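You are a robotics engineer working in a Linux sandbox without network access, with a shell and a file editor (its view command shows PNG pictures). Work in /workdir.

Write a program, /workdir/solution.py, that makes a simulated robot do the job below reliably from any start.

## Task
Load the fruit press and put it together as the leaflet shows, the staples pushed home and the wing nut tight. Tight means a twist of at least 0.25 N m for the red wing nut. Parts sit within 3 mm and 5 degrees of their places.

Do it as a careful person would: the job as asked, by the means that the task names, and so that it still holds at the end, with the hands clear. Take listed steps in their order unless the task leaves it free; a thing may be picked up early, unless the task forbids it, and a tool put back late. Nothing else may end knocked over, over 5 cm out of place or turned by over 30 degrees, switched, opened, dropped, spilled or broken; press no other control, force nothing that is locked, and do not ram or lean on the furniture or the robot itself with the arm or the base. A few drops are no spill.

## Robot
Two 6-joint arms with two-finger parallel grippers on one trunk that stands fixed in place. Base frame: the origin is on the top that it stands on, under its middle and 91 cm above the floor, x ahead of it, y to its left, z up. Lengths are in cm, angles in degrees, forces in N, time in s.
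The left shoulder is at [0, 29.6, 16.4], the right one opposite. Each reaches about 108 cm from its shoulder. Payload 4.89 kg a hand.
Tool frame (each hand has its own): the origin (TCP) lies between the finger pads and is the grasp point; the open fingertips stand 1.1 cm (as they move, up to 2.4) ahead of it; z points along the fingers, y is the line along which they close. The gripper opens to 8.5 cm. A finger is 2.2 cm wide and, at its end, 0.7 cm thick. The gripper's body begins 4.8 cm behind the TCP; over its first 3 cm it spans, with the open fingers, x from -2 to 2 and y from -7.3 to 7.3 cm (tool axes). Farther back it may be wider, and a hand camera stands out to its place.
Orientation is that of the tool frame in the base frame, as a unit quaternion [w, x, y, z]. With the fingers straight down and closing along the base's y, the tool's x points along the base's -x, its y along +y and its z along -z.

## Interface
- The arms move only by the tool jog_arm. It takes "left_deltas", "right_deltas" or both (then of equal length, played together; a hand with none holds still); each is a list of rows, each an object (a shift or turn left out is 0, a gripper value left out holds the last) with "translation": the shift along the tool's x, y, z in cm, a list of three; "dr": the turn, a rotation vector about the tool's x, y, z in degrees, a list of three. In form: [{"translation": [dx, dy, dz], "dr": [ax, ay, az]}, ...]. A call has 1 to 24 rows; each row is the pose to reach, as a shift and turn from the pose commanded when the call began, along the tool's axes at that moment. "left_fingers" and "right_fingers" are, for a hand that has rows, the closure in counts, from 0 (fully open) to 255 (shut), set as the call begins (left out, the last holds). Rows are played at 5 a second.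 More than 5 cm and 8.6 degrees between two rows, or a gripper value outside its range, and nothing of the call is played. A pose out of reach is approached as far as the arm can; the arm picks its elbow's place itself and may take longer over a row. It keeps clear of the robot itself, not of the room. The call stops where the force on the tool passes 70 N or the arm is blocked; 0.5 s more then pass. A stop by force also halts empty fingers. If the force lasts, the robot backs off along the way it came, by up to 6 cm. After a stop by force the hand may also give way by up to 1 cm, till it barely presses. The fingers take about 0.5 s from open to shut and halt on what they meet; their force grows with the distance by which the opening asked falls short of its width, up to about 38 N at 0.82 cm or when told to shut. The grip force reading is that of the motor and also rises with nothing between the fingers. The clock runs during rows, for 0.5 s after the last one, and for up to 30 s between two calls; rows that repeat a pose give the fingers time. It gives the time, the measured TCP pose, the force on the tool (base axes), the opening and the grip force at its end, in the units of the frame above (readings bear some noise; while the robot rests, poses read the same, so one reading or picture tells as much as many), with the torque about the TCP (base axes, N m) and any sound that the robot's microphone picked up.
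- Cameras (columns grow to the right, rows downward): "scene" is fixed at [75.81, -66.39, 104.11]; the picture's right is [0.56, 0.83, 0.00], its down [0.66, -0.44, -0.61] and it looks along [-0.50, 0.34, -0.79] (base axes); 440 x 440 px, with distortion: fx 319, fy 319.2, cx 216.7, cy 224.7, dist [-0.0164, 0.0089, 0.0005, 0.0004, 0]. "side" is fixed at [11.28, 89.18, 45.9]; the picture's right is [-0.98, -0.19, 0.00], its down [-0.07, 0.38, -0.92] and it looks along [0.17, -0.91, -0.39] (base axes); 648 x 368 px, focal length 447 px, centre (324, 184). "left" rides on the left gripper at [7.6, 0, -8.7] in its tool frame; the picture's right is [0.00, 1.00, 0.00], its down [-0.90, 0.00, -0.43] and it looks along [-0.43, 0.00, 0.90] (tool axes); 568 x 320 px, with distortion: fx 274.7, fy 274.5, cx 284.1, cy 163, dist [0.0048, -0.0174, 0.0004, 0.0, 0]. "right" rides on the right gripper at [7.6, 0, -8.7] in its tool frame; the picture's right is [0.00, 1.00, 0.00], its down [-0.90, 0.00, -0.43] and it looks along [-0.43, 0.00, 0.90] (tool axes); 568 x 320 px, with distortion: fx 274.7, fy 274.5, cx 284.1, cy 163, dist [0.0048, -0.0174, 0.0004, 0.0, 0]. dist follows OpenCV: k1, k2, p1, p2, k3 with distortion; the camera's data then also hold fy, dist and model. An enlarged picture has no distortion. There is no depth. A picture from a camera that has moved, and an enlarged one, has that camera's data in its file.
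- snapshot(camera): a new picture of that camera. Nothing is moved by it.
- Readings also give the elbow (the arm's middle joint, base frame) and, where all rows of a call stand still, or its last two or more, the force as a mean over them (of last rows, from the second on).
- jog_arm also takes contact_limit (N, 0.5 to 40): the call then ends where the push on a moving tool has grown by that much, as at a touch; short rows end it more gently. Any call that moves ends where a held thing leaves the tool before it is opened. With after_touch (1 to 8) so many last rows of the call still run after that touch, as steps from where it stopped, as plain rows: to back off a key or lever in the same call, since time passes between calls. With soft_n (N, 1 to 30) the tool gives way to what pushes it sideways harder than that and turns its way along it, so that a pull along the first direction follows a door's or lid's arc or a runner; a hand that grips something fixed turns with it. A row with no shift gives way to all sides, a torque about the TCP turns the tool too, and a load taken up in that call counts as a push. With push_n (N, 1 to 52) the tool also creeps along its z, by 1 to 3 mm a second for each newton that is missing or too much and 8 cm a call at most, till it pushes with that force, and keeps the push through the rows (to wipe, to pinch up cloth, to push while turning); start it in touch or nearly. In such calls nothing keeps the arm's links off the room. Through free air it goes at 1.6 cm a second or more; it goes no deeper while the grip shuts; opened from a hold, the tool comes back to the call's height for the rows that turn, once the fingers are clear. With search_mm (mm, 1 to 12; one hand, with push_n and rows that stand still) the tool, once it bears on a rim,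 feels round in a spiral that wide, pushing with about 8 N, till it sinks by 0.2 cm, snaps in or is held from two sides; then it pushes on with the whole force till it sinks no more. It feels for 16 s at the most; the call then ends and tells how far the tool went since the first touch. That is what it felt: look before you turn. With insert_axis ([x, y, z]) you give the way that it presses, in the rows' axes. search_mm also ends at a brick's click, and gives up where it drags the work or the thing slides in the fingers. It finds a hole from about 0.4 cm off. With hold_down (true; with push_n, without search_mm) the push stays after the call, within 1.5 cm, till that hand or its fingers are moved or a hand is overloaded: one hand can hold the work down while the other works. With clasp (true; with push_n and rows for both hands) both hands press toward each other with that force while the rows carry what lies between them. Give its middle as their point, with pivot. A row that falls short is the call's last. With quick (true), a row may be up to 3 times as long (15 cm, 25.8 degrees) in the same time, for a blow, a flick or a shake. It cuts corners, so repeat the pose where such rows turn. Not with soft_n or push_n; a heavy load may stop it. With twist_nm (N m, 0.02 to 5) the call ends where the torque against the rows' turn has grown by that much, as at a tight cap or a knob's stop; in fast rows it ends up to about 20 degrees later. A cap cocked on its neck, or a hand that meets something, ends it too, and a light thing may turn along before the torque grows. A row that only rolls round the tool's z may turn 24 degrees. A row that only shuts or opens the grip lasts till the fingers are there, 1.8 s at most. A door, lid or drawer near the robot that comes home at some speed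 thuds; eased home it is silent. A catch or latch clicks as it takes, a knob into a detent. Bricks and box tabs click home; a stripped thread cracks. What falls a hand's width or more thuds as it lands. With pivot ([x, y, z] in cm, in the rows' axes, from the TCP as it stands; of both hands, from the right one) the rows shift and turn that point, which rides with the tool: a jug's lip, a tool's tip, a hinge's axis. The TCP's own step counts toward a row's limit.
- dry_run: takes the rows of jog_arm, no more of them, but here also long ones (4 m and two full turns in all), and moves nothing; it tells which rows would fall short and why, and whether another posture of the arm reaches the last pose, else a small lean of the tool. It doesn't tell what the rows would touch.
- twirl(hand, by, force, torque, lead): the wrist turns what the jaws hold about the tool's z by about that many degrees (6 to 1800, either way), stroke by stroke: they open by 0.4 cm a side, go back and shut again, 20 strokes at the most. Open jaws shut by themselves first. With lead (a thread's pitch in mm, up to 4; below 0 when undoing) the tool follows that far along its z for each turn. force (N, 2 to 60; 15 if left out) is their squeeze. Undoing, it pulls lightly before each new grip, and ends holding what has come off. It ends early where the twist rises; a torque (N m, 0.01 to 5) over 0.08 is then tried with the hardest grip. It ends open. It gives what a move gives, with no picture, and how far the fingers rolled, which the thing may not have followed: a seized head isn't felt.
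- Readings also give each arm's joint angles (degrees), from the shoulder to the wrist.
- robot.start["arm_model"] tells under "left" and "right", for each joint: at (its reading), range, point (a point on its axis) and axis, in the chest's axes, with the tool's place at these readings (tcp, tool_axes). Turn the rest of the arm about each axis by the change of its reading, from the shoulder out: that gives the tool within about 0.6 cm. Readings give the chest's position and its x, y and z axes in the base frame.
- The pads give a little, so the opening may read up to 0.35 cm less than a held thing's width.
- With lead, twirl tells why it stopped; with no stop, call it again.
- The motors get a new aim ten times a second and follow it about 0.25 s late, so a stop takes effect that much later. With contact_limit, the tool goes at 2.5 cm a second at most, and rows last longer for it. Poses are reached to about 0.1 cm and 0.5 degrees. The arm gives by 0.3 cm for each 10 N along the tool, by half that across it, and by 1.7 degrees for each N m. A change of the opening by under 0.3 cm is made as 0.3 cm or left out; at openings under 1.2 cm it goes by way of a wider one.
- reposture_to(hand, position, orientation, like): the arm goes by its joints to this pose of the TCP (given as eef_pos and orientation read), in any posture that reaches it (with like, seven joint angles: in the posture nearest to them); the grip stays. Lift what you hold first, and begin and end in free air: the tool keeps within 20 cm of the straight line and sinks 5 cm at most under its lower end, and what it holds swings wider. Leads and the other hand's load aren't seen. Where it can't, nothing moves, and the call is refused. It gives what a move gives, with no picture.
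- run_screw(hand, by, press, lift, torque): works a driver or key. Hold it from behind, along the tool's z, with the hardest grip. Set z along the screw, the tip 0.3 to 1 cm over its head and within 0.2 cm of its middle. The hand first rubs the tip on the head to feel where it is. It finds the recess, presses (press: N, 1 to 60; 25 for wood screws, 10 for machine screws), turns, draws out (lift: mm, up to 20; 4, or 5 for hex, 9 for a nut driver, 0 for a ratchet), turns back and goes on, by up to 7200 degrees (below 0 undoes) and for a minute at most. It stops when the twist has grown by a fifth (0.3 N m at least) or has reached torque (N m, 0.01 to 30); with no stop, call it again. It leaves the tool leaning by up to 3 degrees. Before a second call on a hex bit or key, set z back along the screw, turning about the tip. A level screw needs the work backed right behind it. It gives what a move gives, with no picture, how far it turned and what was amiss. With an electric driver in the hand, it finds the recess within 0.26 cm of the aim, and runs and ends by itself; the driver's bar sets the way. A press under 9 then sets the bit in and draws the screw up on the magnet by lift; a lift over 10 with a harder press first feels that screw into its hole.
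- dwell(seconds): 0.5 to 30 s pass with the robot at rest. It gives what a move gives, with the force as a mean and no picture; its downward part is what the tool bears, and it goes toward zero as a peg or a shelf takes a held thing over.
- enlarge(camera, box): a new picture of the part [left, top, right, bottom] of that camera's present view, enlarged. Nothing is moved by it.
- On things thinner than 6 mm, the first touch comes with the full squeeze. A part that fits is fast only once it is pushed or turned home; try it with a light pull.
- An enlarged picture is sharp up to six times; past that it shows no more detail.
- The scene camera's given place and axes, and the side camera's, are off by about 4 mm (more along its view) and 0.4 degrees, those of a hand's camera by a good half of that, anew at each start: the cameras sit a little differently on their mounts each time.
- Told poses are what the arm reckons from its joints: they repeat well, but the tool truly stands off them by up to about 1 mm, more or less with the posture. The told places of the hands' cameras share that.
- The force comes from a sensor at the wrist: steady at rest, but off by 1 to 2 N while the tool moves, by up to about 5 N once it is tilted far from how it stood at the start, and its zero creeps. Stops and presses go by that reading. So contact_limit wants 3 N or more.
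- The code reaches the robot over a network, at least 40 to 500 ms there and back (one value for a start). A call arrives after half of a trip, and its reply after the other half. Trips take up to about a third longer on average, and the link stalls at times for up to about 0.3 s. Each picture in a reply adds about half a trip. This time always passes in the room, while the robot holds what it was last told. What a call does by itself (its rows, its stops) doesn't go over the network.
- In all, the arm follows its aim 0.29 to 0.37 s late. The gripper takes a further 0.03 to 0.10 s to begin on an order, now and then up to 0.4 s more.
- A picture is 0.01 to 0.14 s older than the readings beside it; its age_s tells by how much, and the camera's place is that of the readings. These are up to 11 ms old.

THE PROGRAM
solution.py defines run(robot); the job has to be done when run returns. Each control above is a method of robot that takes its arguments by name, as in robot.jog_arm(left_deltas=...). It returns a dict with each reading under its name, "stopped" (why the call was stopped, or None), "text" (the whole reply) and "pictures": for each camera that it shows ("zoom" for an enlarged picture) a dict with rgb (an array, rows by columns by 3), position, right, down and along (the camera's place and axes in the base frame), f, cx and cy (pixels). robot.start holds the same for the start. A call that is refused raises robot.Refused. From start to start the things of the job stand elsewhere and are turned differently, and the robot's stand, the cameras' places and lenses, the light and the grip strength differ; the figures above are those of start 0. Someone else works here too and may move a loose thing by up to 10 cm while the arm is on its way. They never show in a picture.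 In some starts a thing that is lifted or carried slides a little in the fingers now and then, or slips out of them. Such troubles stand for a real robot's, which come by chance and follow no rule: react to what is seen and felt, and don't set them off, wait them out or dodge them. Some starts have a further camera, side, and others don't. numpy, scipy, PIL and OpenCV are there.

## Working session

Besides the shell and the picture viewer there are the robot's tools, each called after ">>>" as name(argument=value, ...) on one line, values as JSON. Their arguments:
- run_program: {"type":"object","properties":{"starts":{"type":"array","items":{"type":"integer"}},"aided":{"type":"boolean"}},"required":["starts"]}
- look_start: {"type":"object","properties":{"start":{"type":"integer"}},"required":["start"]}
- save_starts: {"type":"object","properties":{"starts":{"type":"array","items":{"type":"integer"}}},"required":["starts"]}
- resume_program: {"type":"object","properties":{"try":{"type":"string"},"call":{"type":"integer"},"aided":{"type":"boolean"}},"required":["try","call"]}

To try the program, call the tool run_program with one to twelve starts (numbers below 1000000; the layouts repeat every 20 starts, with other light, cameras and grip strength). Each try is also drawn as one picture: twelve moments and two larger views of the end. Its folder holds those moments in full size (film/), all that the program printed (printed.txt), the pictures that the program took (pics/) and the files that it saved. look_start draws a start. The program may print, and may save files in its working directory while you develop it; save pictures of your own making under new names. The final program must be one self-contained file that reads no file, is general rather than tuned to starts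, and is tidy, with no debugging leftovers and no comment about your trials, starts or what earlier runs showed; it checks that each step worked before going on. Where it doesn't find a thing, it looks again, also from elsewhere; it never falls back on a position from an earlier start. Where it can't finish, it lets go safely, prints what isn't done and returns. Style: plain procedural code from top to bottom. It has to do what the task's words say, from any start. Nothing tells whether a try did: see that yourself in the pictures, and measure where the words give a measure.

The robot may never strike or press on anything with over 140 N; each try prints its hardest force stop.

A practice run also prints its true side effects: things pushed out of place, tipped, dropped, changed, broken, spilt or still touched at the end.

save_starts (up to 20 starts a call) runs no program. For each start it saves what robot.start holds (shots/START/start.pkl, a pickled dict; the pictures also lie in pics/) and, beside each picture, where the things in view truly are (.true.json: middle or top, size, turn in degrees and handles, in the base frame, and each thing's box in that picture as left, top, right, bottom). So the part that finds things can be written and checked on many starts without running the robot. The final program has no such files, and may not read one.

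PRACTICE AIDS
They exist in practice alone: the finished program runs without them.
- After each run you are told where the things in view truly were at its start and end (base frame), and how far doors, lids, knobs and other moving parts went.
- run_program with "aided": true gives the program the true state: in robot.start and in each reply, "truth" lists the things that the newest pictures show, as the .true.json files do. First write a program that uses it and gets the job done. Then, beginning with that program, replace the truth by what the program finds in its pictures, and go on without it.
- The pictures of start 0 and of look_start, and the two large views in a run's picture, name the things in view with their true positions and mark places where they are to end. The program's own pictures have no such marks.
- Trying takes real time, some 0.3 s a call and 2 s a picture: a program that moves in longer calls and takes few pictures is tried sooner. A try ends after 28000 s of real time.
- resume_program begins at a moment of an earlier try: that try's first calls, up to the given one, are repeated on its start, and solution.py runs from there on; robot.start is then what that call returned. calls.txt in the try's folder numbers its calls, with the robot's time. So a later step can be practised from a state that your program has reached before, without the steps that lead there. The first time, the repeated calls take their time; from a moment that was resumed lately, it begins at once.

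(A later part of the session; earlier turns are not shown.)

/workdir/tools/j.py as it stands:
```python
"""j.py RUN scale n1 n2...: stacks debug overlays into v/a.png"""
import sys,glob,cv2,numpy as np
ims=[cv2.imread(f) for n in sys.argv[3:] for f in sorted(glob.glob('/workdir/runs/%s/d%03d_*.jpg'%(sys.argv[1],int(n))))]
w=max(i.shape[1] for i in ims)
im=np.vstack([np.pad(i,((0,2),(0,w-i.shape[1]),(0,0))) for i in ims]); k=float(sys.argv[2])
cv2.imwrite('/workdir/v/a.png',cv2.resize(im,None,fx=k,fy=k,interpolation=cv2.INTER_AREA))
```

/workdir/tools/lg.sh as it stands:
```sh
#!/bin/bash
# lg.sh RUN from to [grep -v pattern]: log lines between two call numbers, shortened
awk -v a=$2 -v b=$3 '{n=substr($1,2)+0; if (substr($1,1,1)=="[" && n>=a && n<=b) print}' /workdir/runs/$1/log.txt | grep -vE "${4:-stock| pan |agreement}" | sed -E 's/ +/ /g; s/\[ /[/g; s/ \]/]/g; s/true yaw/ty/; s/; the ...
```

```bash
cd /workdir; sort -k2 -n /tmp/mem.log | tail -1; for r in runs/013_*; do echo $r $(tail -1 $r/log.txt | cut -c1-100); done; tools/lg.sh 013_start45 108 228 " pan |agreement|stock" 185 | grep -vE "=== "; echo; tools/lg.sh 013_start45 490 513 " pan |agreement|stock" 185
```

```text
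02:16:29 2099 281652 python3.13 280988 python3.13 274484 python3.13
runs/013_start45 [526 1241s] cpu 261 rss 289
runs/013_start46 [931 2157s] cpu 517 rss 323
runs/013_start47 [895 1785s] cpu 361 rss 317
runs/013_start48 [720 1386s] cpu 208 rss 272
runs/013_start49 [835 1536s] cpu 276 rss 316
runs/013_start50 [596 1259s] cpu 247 rss 323
runs/013_start53 [716 1300s] cpu 206 rss 291
runs/013_start59 [406 919s] cpu 487 rss 308
[112 318s] examine bag 2 2 0.67 [42.97 -43.41 2.46] yaw -5.9 tilt 1.0 | err [-0.03 -0.01 -0.14] ty -7 tilt 0
[112 318s] take bag 2 right 60 tip [-2.2 3.32 1.88] no 97 tilt 16 open 6.4
[118 332s] held bag 2 1 0.72 gap 4.56 slip [0.17 -0.01 -0.03] [0.3 0.8 0.08] [43.1 -43.41 2.57] yaw -6.2 tilt 1.6 | err [0.1 -0.01 -0.03] ty -7 tilt 0
[121 337s] held bag 2 1 0.69 gap 4.56 slip [0.13 -0.01 -0.03] [0.29 1. 0.28] [43.02 -43.47 13.78] yaw -6.3 tilt 2.0 | err [0.02 0.03 -0.02] ty -7 tilt 0
[130 353s] held bag 2 2 0.65 gap 4.51 slip [0.4 -0. -0.26] [0.04 -5.03 0.3] [33.7 3.5 24.11] yaw 97.9 tilt 5.7 | err [0. 0. 0.11] ty 95 tilt 4
[130 353s] PRINT the bag 2 has turned too far in the fingers
[132 359s] held bag 2 1 0.60 gap 4.51 slip [0.05 0.02 -0.01] [0.17 2.92 0.26] [33.7 3.43 27.13] yaw 98.0 tilt 2.2 | err [-0. -0.07 0.13] ty 95 tilt 4
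[136 372s] held bag 2 1 0.59 gap 4.45 slip [0.15 0.02 0.16] [0.18 3.23 0.38] [43. -43.4 13.61] yaw -6.3 tilt 1.1 | err [-0.1 0.1 0.11] ty -12 tilt 8
[139 380s] STOP right the force on the tool changed by as much as F [-0.6, -0.9, -1.8] T [0.15, -0.02, 0.03] gap 4.45
[139 383s] touch 0.07 [-0.6 -0.9 -1.8]
[145 396s] examine bag 2 2 0.64 [43. -43.5 2.42] yaw -11.4 tilt 0.7 | err [0. 0. -0.18] ty -12 tilt 0
[145 396s] take bag 2 right 60 tip [-2.2 3.32 1.88] no 97 tilt 16 open 6.4
[152 414s] held bag 2 1 0.69 gap 4.56 slip [0.15 -0.03 0.08] [-0.46 0.34 0.2] [43.14 -43.5 2.53] yaw -11.5 tilt 0.3 | err [0.14 0. -0.07] ty -12 tilt 0
[155 419s] held bag 2 1 0.64 gap 4.56 slip [0.13 -0.06 0.06] [-0.62 0.2 0.21] [43.2 -43.47 13.59] yaw -11.7 tilt 0.5 | err [0.1 0.03 -0.01] ty -12 tilt 0
[163 434s] held bag 2 2 0.67 gap 4.51 slip [0.35 -0.05 -0.12] [-0.7 -4.33 0.64] [33.74 3.58 24.06] yaw 97.4 tilt 4.5 | err [-0.06 -0.02 0.06] ty 95 tilt 3
[163 434s] PRINT the bag 2 has turned too far in the fingers
[165 440s] held bag 2 1 0.63 gap 4.51 slip [0. -0.03 0.3] [-0.55 4.14 0.8] [33.72 3.57 26.98] yaw 97.2 tilt 3.9 | err [0.02 -0.03 -0.02] ty 95 tilt 4
[170 455s] held bag 2 1 0.52 gap 4.37 slip [0.07 -0.02 0.4] [-0.52 3.9 0.89] [43.1 -43.51 13.53] yaw -11.4 tilt 0.5 | err [-0.2 0.19 0.13] ty -20 tilt 11
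[173 463s] STOP right the force on the tool changed by as much as F [-0.2, 0.3, -2.9] T [-0.01, 0.02, 0.0] gap 4.37
[173 467s] touch -0.18 [-0.2 0.3 -2.9]
[179 480s] examine bag 2 2 0.65 [43.22 -43.72 2.44] yaw -19.6 tilt 1.3 | err [-0.08 -0.02 -0.16] ty -20 tilt 0
[179 480s] take bag 2 right 60 tip [-2.2 3.32 1.88] no 96 tilt 16 open 6.4
[185 492s] held bag 2 1 0.61 gap 4.56 slip [-0.18 -0.01 0.01] [-0.07 0.5 -0.32] [43.33 -43.75 2.53] yaw -19.7 tilt 0.3 | err [0.13 -0.05 -0.07] ty -20 tilt 0
[188 497s] held bag 2 1 0.59 gap 4.56 slip [-0.24 -0. 0.1] [-0.19 1.25 -0.44] [43.43 -43.79 13.5] yaw -19.6 tilt 0.9 | err [0.13 -0.09 -0.2] ty -20 tilt 0
[194 508s] held bag 2 2 0.61 gap 4.56 slip [-0.08 -0.04 -0.1] [-0.22 0.3 -0.39] [33.79 3.32 24.29] yaw 97.8 tilt 1.1 | err [-0.01 0.02 -0.01] ty 97 tilt 1
[200 521s] held bag 2 2 0.69 gap 4.56 slip [-0.08 0.01 -0.05] [-0.07 1.02 -0.3] [33.78 3.46 7.51] yaw 97.6 tilt 0.7 | err [-0.02 -0.04 -0.09] ty 97 tilt 0
[202 529s] touch -0.00 [0. -1.3 -1.9]
[204 529s] held bag 2 2 0.69 gap 4.56 slip [-0.08 0.02 -0.08] [0.1 0.8 -0.25] [34.24 3.58 6.63] yaw 98.0 tilt 0.4 | err [0.04 -0.02 -0.07] ty 98 tilt 1
[204 529s] seat bag 2 0.69 ok off [0.03 0.04 0.08 0.43] [-0.03 0.03 4.06] [34.24 3.58 6.63] yaw 98.0 tilt 0.4 | err [0.04 -0.02 -0.07] ty 98 tilt 1
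[210 535s] seat bag 2 0.75 ok off [0.04 0.08 0.23 0.45] [0. 0.06 3.95] [34.26 3.57 6.51] yaw 97.9 tilt 0.4 | err [0.06 -0.03 -0.09] ty 98 tilt 0
[216 554s] examine half 1 2 0.74 [32.33 35.07 5.38] yaw -84.2 tilt 0.1 | err [0.03 -0.03 -0.12] ty -84 tilt 0
[216 554s] take half 1 left 60 tip [-1.86 6.26 6.45] no 181 tilt 30 open 2.6
[222 568s] held half 1 1 0.75 gap 0.81 slip [0.28 0.11 -0.07] [-0.39 -0.07 1.11] [32.27 34.82 5.49] yaw -84.7 tilt 0.9 | err [-0.03 -0.18 -0.01] ty -84 tilt 1
[225 574s] held half 1 1 0.75 gap 0.81 slip [0.08 0.08 0.02] [-0.47 -0.35 0.09] [32.23 34.95 15.29] yaw -83.8 tilt 0.6 | err [0.03 0.05 -0.01] ty -84 tilt 1
[226 574s] STOP left the held thing left the tool
[226 578s] travel failed [13. -20.2 108. 83.1 106.6 81.3] [31.08 -20.29 123.63 126.61 71.09 -36.07] [-5.56 -26.02 -3.73] time: 577.8 left_eef_pos: [36.24, 28.34, 33.86] left_orientation
[226 578s] PRINT the left arm fell short
[226 578s] fall half 1 [32.55 28.46 6.68] yaw -121.3 tilt 15.8 | err [0.95 4.66 1.68] ty -161 tilt 92

[491 1165s] seat moon 1 0.81 ok off [0.09 0.05 0.13 0.35] [0.08 0.03 9.14] [34.17 3.51 10.54] yaw 97.9 tilt 0.3 | err [-0.03 0.01 -0.06] ty 98 tilt 0
[491 1165s] === state moon 2
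[499 1191s] examine moon 2 2 0.83 [19.82 -41.13 1.92] yaw -6.0 tilt 14.3 | err [-0.08 -0.03 -0.08] ty -6 tilt 15
[499 1191s] take moon 2 right 60 tip [0. 3.17 2.13] no 109 tilt 42 open 3.2
[505 1206s] held moon 2 1 0.77 gap 1.29 slip [-0.08 0. -0.03] [-0.09 -0.11 -0.16] [19.78 -41.09 1.95] yaw -6.1 tilt 14.5 | err [-0.12 0.01 -0.05] ty -6 tilt 15
[508 1211s] PRINT the moon 2 is not to be seen in the fingers
[510 1215s] PRINT the moon 2 is not to be seen in the fingers
[512 1218s] PRINT the moon 2 is not to be seen in the fingers
```

```bash
cd /workdir; python3 tools/j.py 013_start45 1 130 136 170 505 508 512
```

```text
(no output)
```

View /workdir/v/a.png

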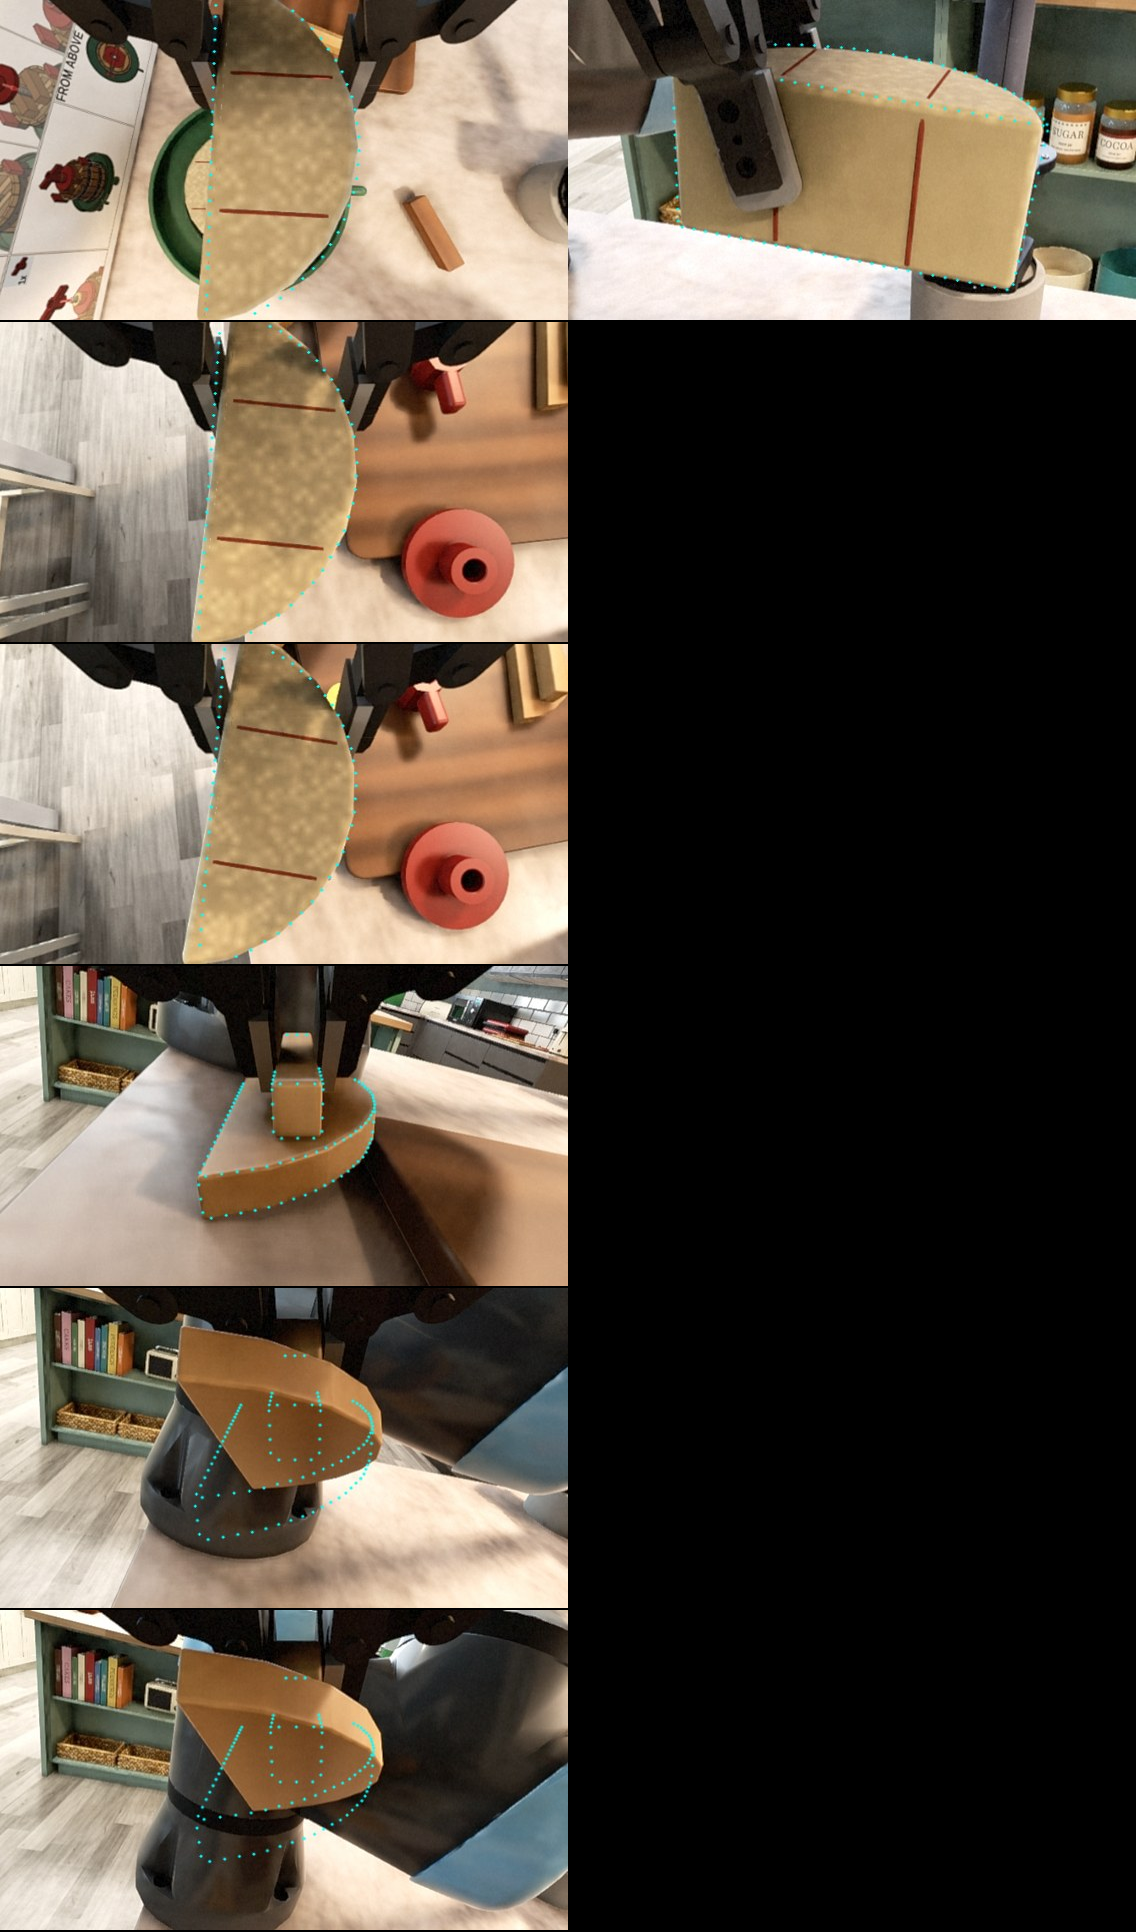

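```bash
cd /workdir; tools/lg.sh 013_start46 455 500 " pan |agreement|stock" 185 | grep -vE "=== "; echo; tools/lg.sh 013_start46 580 650 " pan |agreement|stock" 185 | grep -E "washer"; sed -n 588,596p runs/013_start46/calls.txt | cut -c1-200;  tools/lg.sh 013_start46 860 872 " pan |agreement|stock" 250; grep -h "held washer" runs/01[23]*/log.txt | grep " washer 1 " | sed -E 's/ +/ /g' | cut -c1-150 | awk 'NR%2==1'
```

```text
[455 980s] seat block 1 0.74 ok off [0.15 0.1 0.08 2.85] [2.51 0.06 12.11] [31.31 0.93 13.3] yaw -89.9 tilt 2.8 | err [0.11 -0.17 0.1] ty -90 tilt 0
[462 1000s] examine block 2 2 0.77 [40.64 22.51 2.25] yaw 15.4 tilt 1.6 | err [-0.06 -0.09 -0.15] ty -165 tilt 0
[462 1000s] take block 2 left 60 tip [0. -2.3 0.54] no 56 tilt 10 open 4.0
[468 1014s] held block 2 1 0.65 gap 2.18 slip [0.16 -0.03 0.] [0.13 -0.2 -0.05] [40.54 22.65 2.3] yaw 15.4 tilt 1.8 | err [-0.06 0.05 -0.1] ty -165 tilt 1
[471 1019s] held block 2 1 0.69 gap 2.18 slip [0.14 -0.05 0.01] [0.08 -0.07 -0.21] [40.57 22.67 12.32] yaw 15.6 tilt 1.9 | err [-0.03 0.07 -0.08] ty -165 tilt 1
[478 1030s] held block 2 2 0.78 gap 2.18 slip [0.13 -0.07 0.03] [-0.13 0.95 0.1] [31.31 6.23 22.75] yaw -90.2 tilt 1.0 | err [0.11 0.03 -0.15] ty 90 tilt 1
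[484 1038s] held block 2 2 0.71 gap 2.18 slip [0.15 -0.06 0.02] [0.01 0.26 0.15] [31.26 6.2 14.36] yaw -89.1 tilt 0.5 | err [0.16 0. -0.14] ty 91 tilt 0
[487 1046s] touch -0.04 [-0.7 1.3 -0.2]
[489 1046s] held block 2 2 0.71 gap 2.18 slip [0.18 -0.06 0.05] [0.07 -0.05 0.26] [31.33 5.72 13.11] yaw -89.3 tilt 0.5 | err [0.13 0.02 -0.19] ty 91 tilt 1
[489 1046s] seat block 2 0.71 ok off [0.07 0.09 0. 0.49] [-2.34 0.06 11.91] [31.33 5.72 13.11] yaw -89.3 tilt 0.5 | err [0.13 0.02 -0.19] ty 91 tilt 1
[495 1052s] seat block 2 0.75 BAD off [0.04 0.12 0.57 3.99] [-2.38 0.01 11.89] [31.27 5.67 13.08] yaw -88.8 tilt 4.0 | err [0.07 -0.03 -0.12] ty 91 tilt 0
[495 1052s] PRINT the block 2 does not sit well

[581 1206s] === state washer
[587 1225s] examine washer 2 0.74 [28.44 -36.86 2.24] yaw -0.9 tilt 1.0 | err [-0.06 0.04 0.04] ty -90 tilt 0
[587 1225s] take washer right 60 tip [0. 0. -0.3] no 101 tilt 1 open 5.4
[594 1247s] PRINT the fingers did not close on the washer as they should
[635 1356s] === state washer
[640 1372s] examine washer 2 0.73 [28.42 -36.87 2.26] yaw -2.9 tilt 1.9 | err [-0.08 0.03 0.06] ty -90 tilt 0
[640 1372s] take washer right 60 tip [0. 0. -0.3] no 28 tilt 2 open 5.4
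[647 1396s] PRINT the fingers did not close on the washer as they should
588 1236.6 s jog_arm
589 1238.0 s jog_arm
590 1238.4 s enlarge
591 1241.1 s jog_arm
592 1243.6 s jog_arm
593 1245.5 s jog_arm
594 1247.3 s jog_arm
595 1249.0 s jog_arm
596 1251.5 s jog_arm
[867 1978s] seat plate 0.76 ok off [0.05 0.08 7.81 0.07] [0.03 -0.04 14.32] [31.09 3.33 15.51] yaw 7.8 tilt 0.1 | err [-0.11 -0.17 -0.09] ty 66 tilt 0
[867 1978s] === state washer
[870 1989s] travel failed [-59.4 -19.6 98.5 78.8 90.1 -30.2] [-60. -20. 100. 80. 90. -30.] [-0.23 0.17 -0.81] time: 1989.4 left_eef_pos: [34.88, 64.63, 39.75] left_orientation: [-0.002, -0.252, 0.968, 0.0] left_contact_force: [-2.3, 0.2, 0.8] left_to
[870 1989s] PRINT the left arm fell short
[536 1181s] held washer 1 0.66 gap 3.60 slip [-0.01 -0.06 -0.02] [-0. -0.6 0.16] [ 33.65 -42.07 2.23] yaw 0.2 tilt 1.0 | err [0.05 0.03 0.03] true yaw
[614 1211s] held washer 1 0.67 gap 3.60 slip [ 0.15 0.01 -0.02] [-0.33 -0.73 -0.13] [ 33.61 -41.91 2.2 ] yaw -3.5 tilt 0.4 | err [ 0.01 -0.11 -0. ] tr
[548 1075s] held washer 1 0.67 gap 3.59 slip [ 0.12 -0.05 -0.1 ] [-0.3 -0.52 -0.04] [ 33.33 -42.01 2.18] yaw 2.6 tilt 1.1 | err [-0.17 -0.11 -0.02] tr
[671 1256s] held washer 1 0.64 gap 3.51 slip [-0.1 -0.02 0.17] [-0.2 -0.34 -0.39] [ 34.52 -34.36 2.02] yaw -0.2 tilt 0.3 | err [ 0.02 0.14 -0.18] true
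[539 1001s] held washer 1 0.68 gap 3.46 slip [ 0.01 0.06 -0.02] [ 0.16 -0.46 -0.03] [ 34.11 -40.93 2.14] yaw -0.5 tilt 0.5 | err [ 0.01 -0.03 -0.06] t
```

```bash
cd /workdir; tools/lg.sh 013_start50 170 422 "agreement|stock| pan " 185 | grep -E "seat|PRINT|STOP|take|pushed|examine st"; echo; tools/lg.sh 013_start59 176 186 " pan |agreement" 185;  grep "stock half" runs/013_start59/log.txt | cut -c1-150; tools/lg.sh 013_start59 345 406 " pan |agreement|stock" 260 | head -12
```

```text
[178 401s] seat half 1 0.69 ok off [0.09 0.05 0.09 0.42] [-0.03 0.12 4.03] [37.62 -1.84 8.3] yaw -92.6 tilt 0.4 | err [0.22 0.06 -0.] ty -92 tilt 1
[185 408s] seat half 1 0.76 ok off [0.05 0.03 0.49 0.15] [0.06 -0.05 3.98] [37.41 -1.97 8.22] yaw -92.2 tilt 0.1 | err [0.11 -0.07 -0.08] ty -92 tilt 0
[192 429s] take half 2 left 60 tip [-1.86 6.26 6.45] no 180 tilt 30 open 2.6
[221 488s] seat half 2 0.74 ok off [0.05 0.06 0.15 0.21] [0.06 -0.01 3.93] [30.12 -1.6 8.19] yaw 87.2 tilt 0.2 | err [0.02 -0. -0.11] ty 87 tilt 0
[228 494s] seat half 2 0.75 ok off [0.04 0.11 0.15 0.29] [0.04 -0.02 3.89] [30.07 -1.6 8.14] yaw 87.7 tilt 0.3 | err [-0.03 0. -0.16] ty 88 tilt 0
[235 514s] examine staple 1 2 0.78 [22.81 39.62 3.98] yaw 98.9 tilt 0.5 | err [0.01 0.02 -0.02] ty -81 tilt 0
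[235 514s] take staple 1 left 60 tip [0. 0.21 4.01] no 13 tilt 25 open 2.8
[263 563s] STOP left the force on the tool changed by as much as F [1.0, -0.5, -0.3] T [0.03, 0.05, 0.03] gap 1.0
[263 566s] pushed True 0.05 [1. -0.5 -0.3]
[270 571s] seat staple 1 0.82 ok off [0.07 0.03 0.52 0.69] [-8.16 -0.02 9.24] [34.03 6.34 11.64] yaw -91.5 tilt 0.7 | err [0.13 0.04 -0.06] ty 89 tilt 0
[276 590s] examine staple 2 2 0.75 [23.67 34.8 4.] yaw 97.5 tilt 4.2 | err [0.07 0.1 0.] ty -81 tilt 0
[276 590s] take staple 2 left 60 tip [0. 0. 3.55] no 9 tilt 4 open 2.8
[282 600s] PRINT the fingers did not close on the staple 2 as they should
[330 721s] seat staple 1 0.80 ok off [0.21 0.01 0.34 0.8] [-8.15 0.2 9.26] [34. 6.25 11.66] yaw -90.8 tilt 0.8 | err [0.1 -0.05 -0.04] ty 89 tilt 0
[337 742s] examine staple 2 2 0.76 [23.66 34.71 4.03] yaw 101.0 tilt 0.1 | err [0.06 0.01 0.03] ty -81 tilt 0
[337 742s] take staple 2 right 160 tip [0. 0. 3.55] no 8 tilt 0 open 2.8
[371 816s] STOP right the force on the tool changed by as much as F [-0.3, 0.5, 1.4] T [-0.05, 0.01, 0.01] gap 1.0
[371 818s] pushed True 0.04 [-0.3 0.5 1.4]
[378 824s] seat staple 2 0.82 BAD off [0.31 0.05 1. 1.31] [8.3 -0.28 9.22] [33.44 -9.89 11.62] yaw -91.0 tilt 1.3 | err [0.04 0.01 -0.08] ty 89 tilt 0
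[378 824s] PRINT the staple 2 does not sit well
[384 844s] examine staple 2 2 0.84 [33.36 -9.86 11.69] yaw -90.9 tilt 2.0 | err [-0.04 0.04 -0.01] ty 89 tilt 0
[384 844s] take staple 2 left 60 tip [0. 0. 3.55] no 8 tilt 2 open 2.8
[413 898s] STOP left the force on the tool changed by as much as F [1.5, 0.5, 1.4] T [0.0, 0.15, 0.02] gap 1.0
[413 900s] pushed True -0.05 [1.5 0.5 1.4]
[420 907s] seat staple 2 0.82 BAD off [0.32 0.11 0.68 1.49] [8.27 -0.25 9.16] [33.5 -9.99 11.56] yaw -90.4 tilt 1.5 | err [0.1 0.01 -0.14] ty 90 tilt 0
[420 907s] PRINT the staple 2 does not sit well

[177 395s] held half 1 2 0.78 gap 0.85 slip [0.02 -0.01 -0.03] [0.78 -0.39 -0.38] [39.41 4.76 8.22] yaw -86.9 tilt 0.3 | err [0.01 -0.04 -0.08] ty -87 tilt 0
[177 395s] seat half 1 0.78 ok off [0.11 0.03 0.33 0.28] [0.15 -0.02 3.98] [39.41 4.76 8.22] yaw -86.9 tilt 0.3 | err [0.01 -0.04 -0.08] ty -87 tilt 0
[184 401s] seat half 1 0.74 ok off [0.06 0.03 0.64 0.24] [-0.02 -0.05 3.95] [39.36 4.89 8.22] yaw -87.8 tilt 0.2 | err [0.06 -0.01 -0.08] ty -88 tilt 0
[184 401s] PRINT a half is not to be seen
[34 61s] stock half 1 0.38 [34.79 35.84  5.39] yaw -89.1 tilt 0.4 | err [ 0.09  0.04 -0.11] true yaw -89 tilt 0
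[61 152s] stock half 1 0.39 [34.78 35.79  5.5 ] yaw -89.3 tilt 0.4 | err [ 0.08 -0.01 -0.  ] true yaw -89 tilt 0
[221 477s] stock half 1 0.74 [39.45  4.83  8.22] yaw -88.3 tilt 0.2 | err [ 0.15 -0.07 -0.08] true yaw -88 tilt 0
[221 477s] stock half 2 0.34 [49.63 36.1   5.26] yaw 172.6 tilt 8.8 | err [-0.17  0.    0.06] true yaw 173 tilt 8
[391 867s] stock half 1 0.76 [39.43  4.79  8.16] yaw -88.0 tilt 0.3 | err [ 0.03 -0.01 -0.14] true yaw -88 tilt 0
[391 867s] stock half 2 0.78 [32.14  4.51  8.19] yaw 91.9 tilt 0.1 | err [-0.06  0.01 -0.11] true yaw 92 tilt 0
[346 755s] held staple 2 2 0.77 gap 1.00 slip [-0.01 0.1 -0.] [0.85 -0.96 0.12] [35.24 12.85 14.55] yaw -87.4 tilt 0.6 | err [-0.06 -0.05 -0.05] ty -87 tilt 0
[349 763s] touch 0.04 [0.5 -0.2 0.6]
[350 763s] STOP left the force on the tool changed by as much as F [1.0, 0.0, 0.2] T [-0.02, 0.1, 0.03] gap 1.0
[350 765s] pushed True 0.01 [1. 0. 0.2]
[357 770s] seat staple 2 0.81 ok off [0.15 0.08 0.45 2.24] [-8.22 0.24 9.2] [35.52 12.87 11.59] yaw -86.7 tilt 2.2 | err [0.12 -0.03 -0.11] ty -87 tilt 0
[357 770s] === state moon 1
[357 770s] travel failed [20.5 -3.4 111. 95.3 83.6 -156.9] [-60. -20. 100. 80. 90. -30.] [-2.68 51.71 17.63] time: 770.5 left_eef_pos: [37.34, 13.09, 21.32] left_orientation: [0.011, 0.992, 0.029, -0.12] left_contact_force: [0.2, 0.1, -0.8] left_mean force: [0
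[357 770s] PRINT there is no clear way for the left arm
[400 913s] seat staple 1 0.79 ok off [0.09 0.07 0.52 0.61] [8.25 -0.08 9.2] [35.97 -3.52 11.6] yaw 93.1 tilt 0.6 | err [-0.03 -0.12 -0.1] ty -87 tilt 0
[406 919s] seat staple 2 0.78 ok off [0.08 0.06 1.33 1.78] [-8.22 0.15 9.21] [35.43 12.83 11.61] yaw -86.3 tilt 1.8 | err [0.03 -0.07 -0.09] ty -87 tilt 0
[406 919s] === state moon 1
[406 919s] travel failed [11. 2.5 96.4 88.3 83.8 -149.4] [-60. -20. 100. 80. 90. -30.] [-13.43 47.3 11.6] time: 919.2 left_eef_pos: [48.09, 17.5, 27.35] left_orientation: [0.017, 0.979, 0.174, -0.105] left_contact_force: [0.7, -0.9, 0.2] left_torque: [0.1, 0.0
```

```bash
cd /workdir; tools/lg.sh 013_start50 236 283 "agreement|stock" 185 | grep -vE "held"; grep -E "seat (half|staple)" runs/013_start50/log.txt | tail -4 | sed -E 's/ +/ /g' | cut -c1-170; echo; tools/lg.sh 013_start47 415 425 " pan |stock" 185;  tools/lg.sh 013_start47 640 720 " pan |stock" 200 | grep -v "seat " | head -24; echo;  tools/lg.sh 013_start49 386 395 " pan |stock" 185; tools/lg.sh 013_start49 526 532 " pan |stock" 185; ls runs/013_start46/pics | head -3; head -c 600 runs/013_start46/calls.txt
```

```text
[251 546s] pan [32.51 -1.72 9.5] yaw -92.1 tilt 0.0 | err [0.01 -0.02 0.] ty -92 tilt 0 left [0. 0. 0.] right [0.18 -0.08 -0.]
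[257 555s] pan [32.53 -1.77 9.5] yaw -92.1 tilt 0.0 | err [0.03 -0.07 0.] ty -92 tilt 0 left [0. -0. -0.01] right [0.23 -0.13 0.02]
[262 563s] touch 0.08 [1.1 0.5 3.2]
[263 563s] STOP left the force on the tool changed by as much as F [1.0, -0.5, -0.3] T [0.03, 0.05, 0.03] gap 1.0
[263 566s] pushed True 0.05 [1. -0.5 -0.3]
[268 571s] pan [32.52 -1.74 9.5] yaw -92.0 tilt 0.0 | err [0.02 -0.04 0.] ty -92 tilt 0 left [-0. -0. -0.01] right [0.22 -0.08 0.01]
[270 571s] seat staple 1 0.82 ok off [0.07 0.03 0.52 0.69] [-8.16 -0.02 9.24] [34.03 6.34 11.64] yaw -91.5 tilt 0.7 | err [0.13 0.04 -0.06] ty 89 tilt 0
[270 571s] === state staple 2
[276 590s] examine staple 2 2 0.75 [23.67 34.8 4.] yaw 97.5 tilt 4.2 | err [0.07 0.1 0.] ty -81 tilt 0
[276 590s] take staple 2 left 60 tip [0. 0. 3.55] no 9 tilt 4 open 2.8
[282 600s] PRINT the fingers did not close on the staple 2 as they should
[465 995s] seat staple 2 0.82 BAD off [0.47 0.06 1.35 2.53] [ 8.25 -0.36 9.22] [ 33.36 -10. 11.61] yaw -90.9 tilt 2.5 | err [ 0.06 0. -0.09] true yaw 90 tilt 0
[506 1075s] seat staple 2 0.81 BAD off [0.58 0.13 1.63 3.36] [ 7.96 -0.54 9.15] [33.31 -9.82 11.54] yaw -90.8 tilt 3.4 | err [ 0.01 0.08 -0.16] true yaw 90 tilt 0
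[549 1161s] seat staple 2 0.80 BAD off [0.56 0.06 0.33 0.81] [ 8.2 -0.56 9.21] [33.36 -9.98 11.61] yaw -89.3 tilt 0.8 | err [ 0.06 0.02 -0.09] true yaw 91 tilt 0
[592 1243s] seat staple 2 0.81 BAD off [0.59 0.08 1.3 1.59] [ 8.22 -0.53 9.19] [ 33.36 -10. 11.59] yaw -90.0 tilt 1.6 | err [ 0.06 -0. -0.11] true yaw 91 tilt 0

[418 831s] examine block 1 2 0.80 [16.07 12.57 1.2] yaw 8.8 tilt 1.3 | err [0.07 -0.03 0.] ty 9 tilt 0
[418 831s] take block 1 left 60 tip [0. 2.3 0.54] no 28 tilt 10 open 4.0
[424 845s] PRINT the fingers did not close on the block 1 as they should
[643 1246s] === state nut
[648 1260s] examine nut 2 0.80 [33.48 -35.07 2.7] yaw -0.1 tilt 0.1 | err [-0.02 0.03 -0.] ty 0 tilt 0
[648 1260s] take nut right 60 tip [0. 0. 0.8] no 4 tilt 0 open 5.1
[654 1270s] held nut 1 0.69 gap 3.33 slip [0.15 -0.02 0.01] [-0.19 -0.2 0.5] [33.34 -35.1 2.68] yaw -0.4 tilt 0.3 | err [-0.16 -0.1 -0.02] ty 0 tilt 0
[655 1270s] STOP right the held thing left the tool
[655 1272s] PRINT the right hand was stopped lifting the nut
[655 1272s] fall nut [33.31 -35.1 2.43] yaw -0.4 tilt 0.2 | err [0.41 1. -0.27] ty -5 tilt 0
[697 1377s] === state nut
[705 1396s] examine nut 2 0.81 [32.92 -36.09 2.66] yaw 174.5 tilt 0.2 | err [0.02 0.01 -0.04] ty -5 tilt 0
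[705 1396s] take nut right 60 tip [0. 0. 0.8] no 4 tilt 0 open 5.1
[712 1413s] held nut 1 0.66 gap 3.33 slip [0.1 0.02 -0.05] [0.04 -0.34 -0.2] [32.96 -36.08 2.7] yaw 174.6 tilt 0.1 | err [0.06 0.02 -0.] ty -5 tilt 0
[715 1417s] held nut 1 0.68 gap 3.33 slip [0. 0.02 0.07] [0.11 -0.39 -0.22] [32.91 -36.05 12.42] yaw 174.6 tilt 0.1 | err [0.01 0.05 -0.08] ty -6 tilt 0
[716 1417s] STOP right the held thing left the tool
[716 1420s] travel failed [9.5 -18.4 126.4 108. 90. 84.9] [37.56 -3.78 108.03 103.93 89.77 19.79] [-3.66 19.33 4.44] time: 1420.0 left_eef_pos: [34.64, 64.8, 38.95] left_orientation: [0.0, -0.26, 0.96
[716 1420s] PRINT the right arm fell short
[716 1420s] fall nut [37.17 -23.15 2.55] yaw -97.7 tilt 0.4 | err [0.07 3.05 -0.15] ty 66 tilt 0

[387 746s] examine moon 2 2 0.81 [46.02 -43.98 1.38] yaw 0.4 tilt 0.1 | err [0.02 0.02 -0.02] ty 0 tilt 0
[387 746s] take moon 2 right 60 tip [-0.5 3.17 1.97] no 70 tilt 30 open 3.2
[394 760s] PRINT the fingers did not close on the moon 2 as they should
[526 1018s] held block 1 2 0.72 gap 2.19 slip [-0.13 0.04 0.07] [0.15 0.36 0.04] [38.75 4.29 13.13] yaw 67.2 tilt 179.5 | err [-0.05 -0.01 -0.07] ty -89 tilt 0
[526 1018s] seat block 1 0.72 ok off [0.07 0.07 0.38 0.48] [2.4 -0.01 14.33] [38.75 4.29 13.13] yaw 67.2 tilt 179.5 | err [-0.05 -0.01 -0.07] ty -89 tilt 0
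[532 1023s] seat block 1 0.78 BAD off [0.03 0.14 0.5 4.42] [2.44 -0.02 14.26] [38.76 4.32 13.06] yaw -91.3 tilt 175.6 | err [-0.04 0.02 -0.14] ty -89 tilt 0
[532 1023s] PRINT the block 1 does not sit well
000_left.json
000_left.png
000_right.json
1 2.8 s jog_arm
2 6.2 s jog_arm
3 6.5 s snapshot
4 9.3 s jog_arm
5 9.6 s snapshot
6 12.8 s jog_arm
7 13.1 s snapshot
8 15.8 s jog_arm
9 16.1 s snapshot
10 21.1 s jog_arm
11 21.5 s snapshot
12 24.2 s jog_arm
13 24.5 s snapshot
14 27.4 s jog_arm
15 27.8 s snapshot
16 30.5 s jog_arm
17 30.8 s snapshot
18 35.4 s jog_arm
19 36.7 s jog_arm
20 40.3 s jog_arm
21 40.6 s snapshot
22 43.4 s jog_arm
23 43.7 s snapshot
24 46.8 s jog_arm
25 47.1 s snapshot
26 49.9 s jog_arm
27 50.2 s snapshot
28 55.2 s jog_arm
29 55.5 s snapshot
30 58.2 s jog_arm
31 58.6 s snapshot
32 61.5 s jog_arm
33 61.8 s snapshot
34 64
```

```bash
cd /workdir; f(){ sed -E 's/ +/ /g; s/\[ /[/g' | cut -c1-150; }; tools/lg.sh 013_start47 425 480 "zzz" | grep -E "stock block|take" | f;  tools/lg.sh 013_start49 340 450 "zzz" | grep -E "stock moon|take|detour|examine" | f; grep " pan " runs/013_start50/log.txt | sed -n '17,40p' | cut -c1-60 | f | tr '\n' ';'; echo; sed -n 276,284p runs/013_start50/calls.txt | tr '\n' ';'; echo;  sed -n 418,426p runs/013_start47/calls.txt | tr '\n' ';'; echo; sed -n 387,396p runs/013_start49/calls.txt | tr '\n' ';'; echo; sed -n 640,649p runs/013_start46/calls.txt | tr '\n' ';'; ls runs/013_start46 | grep -v "^[df][0-9]\|^state\|^survey"; ls runs/013_start46/film
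```

```text
[461 911s] stock block 1 0.59 [16.1 12.6 1.17] yaw 8.7 tilt 1.1 | err [0.1 0. -0.03] ty 9 tilt 0
[461 911s] stock block 2 0.54 [18.65 26.26 1.94] yaw -97.6 tilt 169.6 | err [0.15 -0.04 -0.06] ty -67 tilt 10
[366 696s] examine moon 2 2 0.79 [21.69 -39.02 2.19] yaw -13.2 tilt 22.6 | err [-0.01 -0.02 -0.01] ty -13 tilt 21
[366 696s] detour moon 2 ('right', array([46. , -47.47, 0.]))
[366 696s] take moon 2 right 60 tip [1.5 3.17 2.13] no 174 tilt 45 open 3.2
[387 746s] examine moon 2 2 0.81 [46.02 -43.98 1.38] yaw 0.4 tilt 0.1 | err [0.02 0.02 -0.02] ty 0 tilt 0
[387 746s] take moon 2 right 60 tip [-0.5 3.17 1.97] no 70 tilt 30 open 3.2
[430 821s] stock moon 1 0.87 [42.21 6.73 10.48] yaw -90.8 tilt 0.4 | err [0.01 -0.07 -0.12] ty -90 tilt 0
[430 821s] stock moon 2 0.50 [46.08 -43.98 1.4] yaw 0.3 tilt 1.0 | err [0.08 0.02 -0.] ty 0 tilt 0
[447 888s] examine moon 2 2 0.77 [46. -44.01 1.3] yaw 0.7 tilt 0.5 | err [0. -0.01 -0.1] ty 0 tilt 0
[447 888s] take moon 2 right 60 tip [-0.5 3.17 1.88] no 72 tilt 25 open 3.2
[268 571s] pan [32.52 -1.74 9.5 ] yaw -92.0 tilt 0.0 | err ;[321 676s] stock pan 0.00 [32.52 -1.72 9.5 ] yaw -89.3 tilt;[328 721s] pan [32.5 -1.86 9.5 ] yaw -90.4 tilt 0.0 | err ;[359 798s] pan [32.46 -1.65 9.5 ] yaw -90.5 tilt 0.0 | err ;[365 807s] pan [32.51 -1.62 9.5 ] yaw -90.3 tilt 0.0 | err ;[376 824s] pan [32.49 -1.64 9.5 ] yaw -90.0 tilt 0.0 | err ;[401 880s] pan [32.52 -1.7 9.5 ] yaw -89.9 tilt 0.0 | err ;[407 889s] pan [32.52 -1.72 9.5 ] yaw -89.9 tilt 0.0 | err ;[418 907s] pan [32.52 -1.72 9.5 ] yaw -89.7 tilt 0.0 | err ;[446 969s] pan [32.52 -1.7 9.5 ] yaw -89.6 tilt 0.0 | err ;[452 978s] pan [32.51 -1.73 9.5 ] yaw -89.5 tilt 0.0 | err ;[463 995s] pan [32.51 -1.75 9.5 ] yaw -89.5 tilt 0.0 | err ;[487 1050s] pan [32.53 -1.72 9.5 ] yaw -89.5 tilt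 0.0 | err;[493 1058s] pan [32.5 -1.72 9.5 ] yaw -89.3 tilt 0.0 | err;[504 1075s] pan [32.51 -1.74 9.5 ] yaw -89.2 tilt 0.0 | err;[530 1135s] pan [32.54 -1.71 9.5 ] yaw -89.1 tilt 0.0 | err;[536 1144s] pan [32.49 -1.74 9.5 ] yaw -89.1 tilt 0.0 | err;[547 1161s] pan [32.52 -1.76 9.5 ] yaw -89.0 tilt 0.0 | err;[573 1218s] pan [32.54 -1.76 9.5 ] yaw -89.0 tilt 0.0 | err;[579 1227s] pan [32.52 -1.77 9.5 ] yaw -88.8 tilt 0.0 | err;[590 1243s] pan [32.52 -1.76 9.5 ] yaw -88.7 tilt 0.0 | err;
276 590.1 s enlarge;277 592.7 s jog_arm;278 592.9 s enlarge;279 594.4 s jog_arm;280 596.6 s jog_arm;281 598.3 s jog_arm;282 600.0 s jog_arm;283 601.7 s jog_arm;284 604.2 s jog_arm;
418 831.0 s enlarge;419 836.4 s jog_arm;420 836.5 s enlarge;421 839.4 s jog_arm;422 841.8 s jog_arm;423 843.4 s jog_arm;424 845.1 s jog_arm;425 846.8 s jog_arm;426 849.5 s jog_arm;
387 745.9 s enlarge;388 752.6 s jog_arm;389 754.3 s jog_arm;390 754.4 s enlarge;391 756.5 s jog_arm;392 757.4 s jog_arm;393 758.9 s jog_arm;394 760.4 s jog_arm;395 761.9 s jog_arm;396 764.3 s jog_arm;
640 1372.7 s enlarge;641 1383.6 s jog_arm;642 1386.5 s jog_arm;643 1386.8 s enlarge;644 1389.5 s jog_arm;645 1392.6 s jog_arm;646 1394.5 s jog_arm;647 1396.2 s jog_arm;648 1397.9 s jog_arm;649 1400.6 s jog_arm;calls.txt
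film
film.png
log.txt
pics
printed.txt
solution.py
00_0s.png
01_55s.png
02_127s.png
03_236s.png
04_345s.png
05_534s.png
06_735s.png
07_1066s.png
08_1247s.png
09_1541s.png
10_1809s.png
11_2157s.png
```

```bash
cd /workdir; ls; wc -l src/*; free -m; ps aux | grep -v grep | grep -E "mem.log|python" | head; ls runs | tail -30
```

```text
__pycache__
log.txt
pics
runs
shots
solution.py
src
start0
tools
v
   56 src/10_geometry.py
  166 src/20_shapes.py
  120 src/30_robot.py
  166 src/40_vision.py
  124 src/45_finding.py
  194 src/50_motion.py
  289 src/55_looking.py
  289 src/60_planning.py
  319 src/70_handling.py
  193 src/80_job.py
 1916 total
               total        used        free      shared  buff/cache   available
Mem:            3984         367        3595          13         257        3617
Swap:              0           0           0
006_start6
006_start8
006_start9
007_start11
007_start4
008_start0
009_start21
009_start22
009_start32
010_start20
010_start23
010_start26
010_start31
011_start20
011_start24
011_start26
011_start31
011_start37
011_start39
012_start55
012_start56
012_start58
013_start45
013_start46
013_start47
013_start48
013_start49
013_start50
013_start53
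013_start59
```

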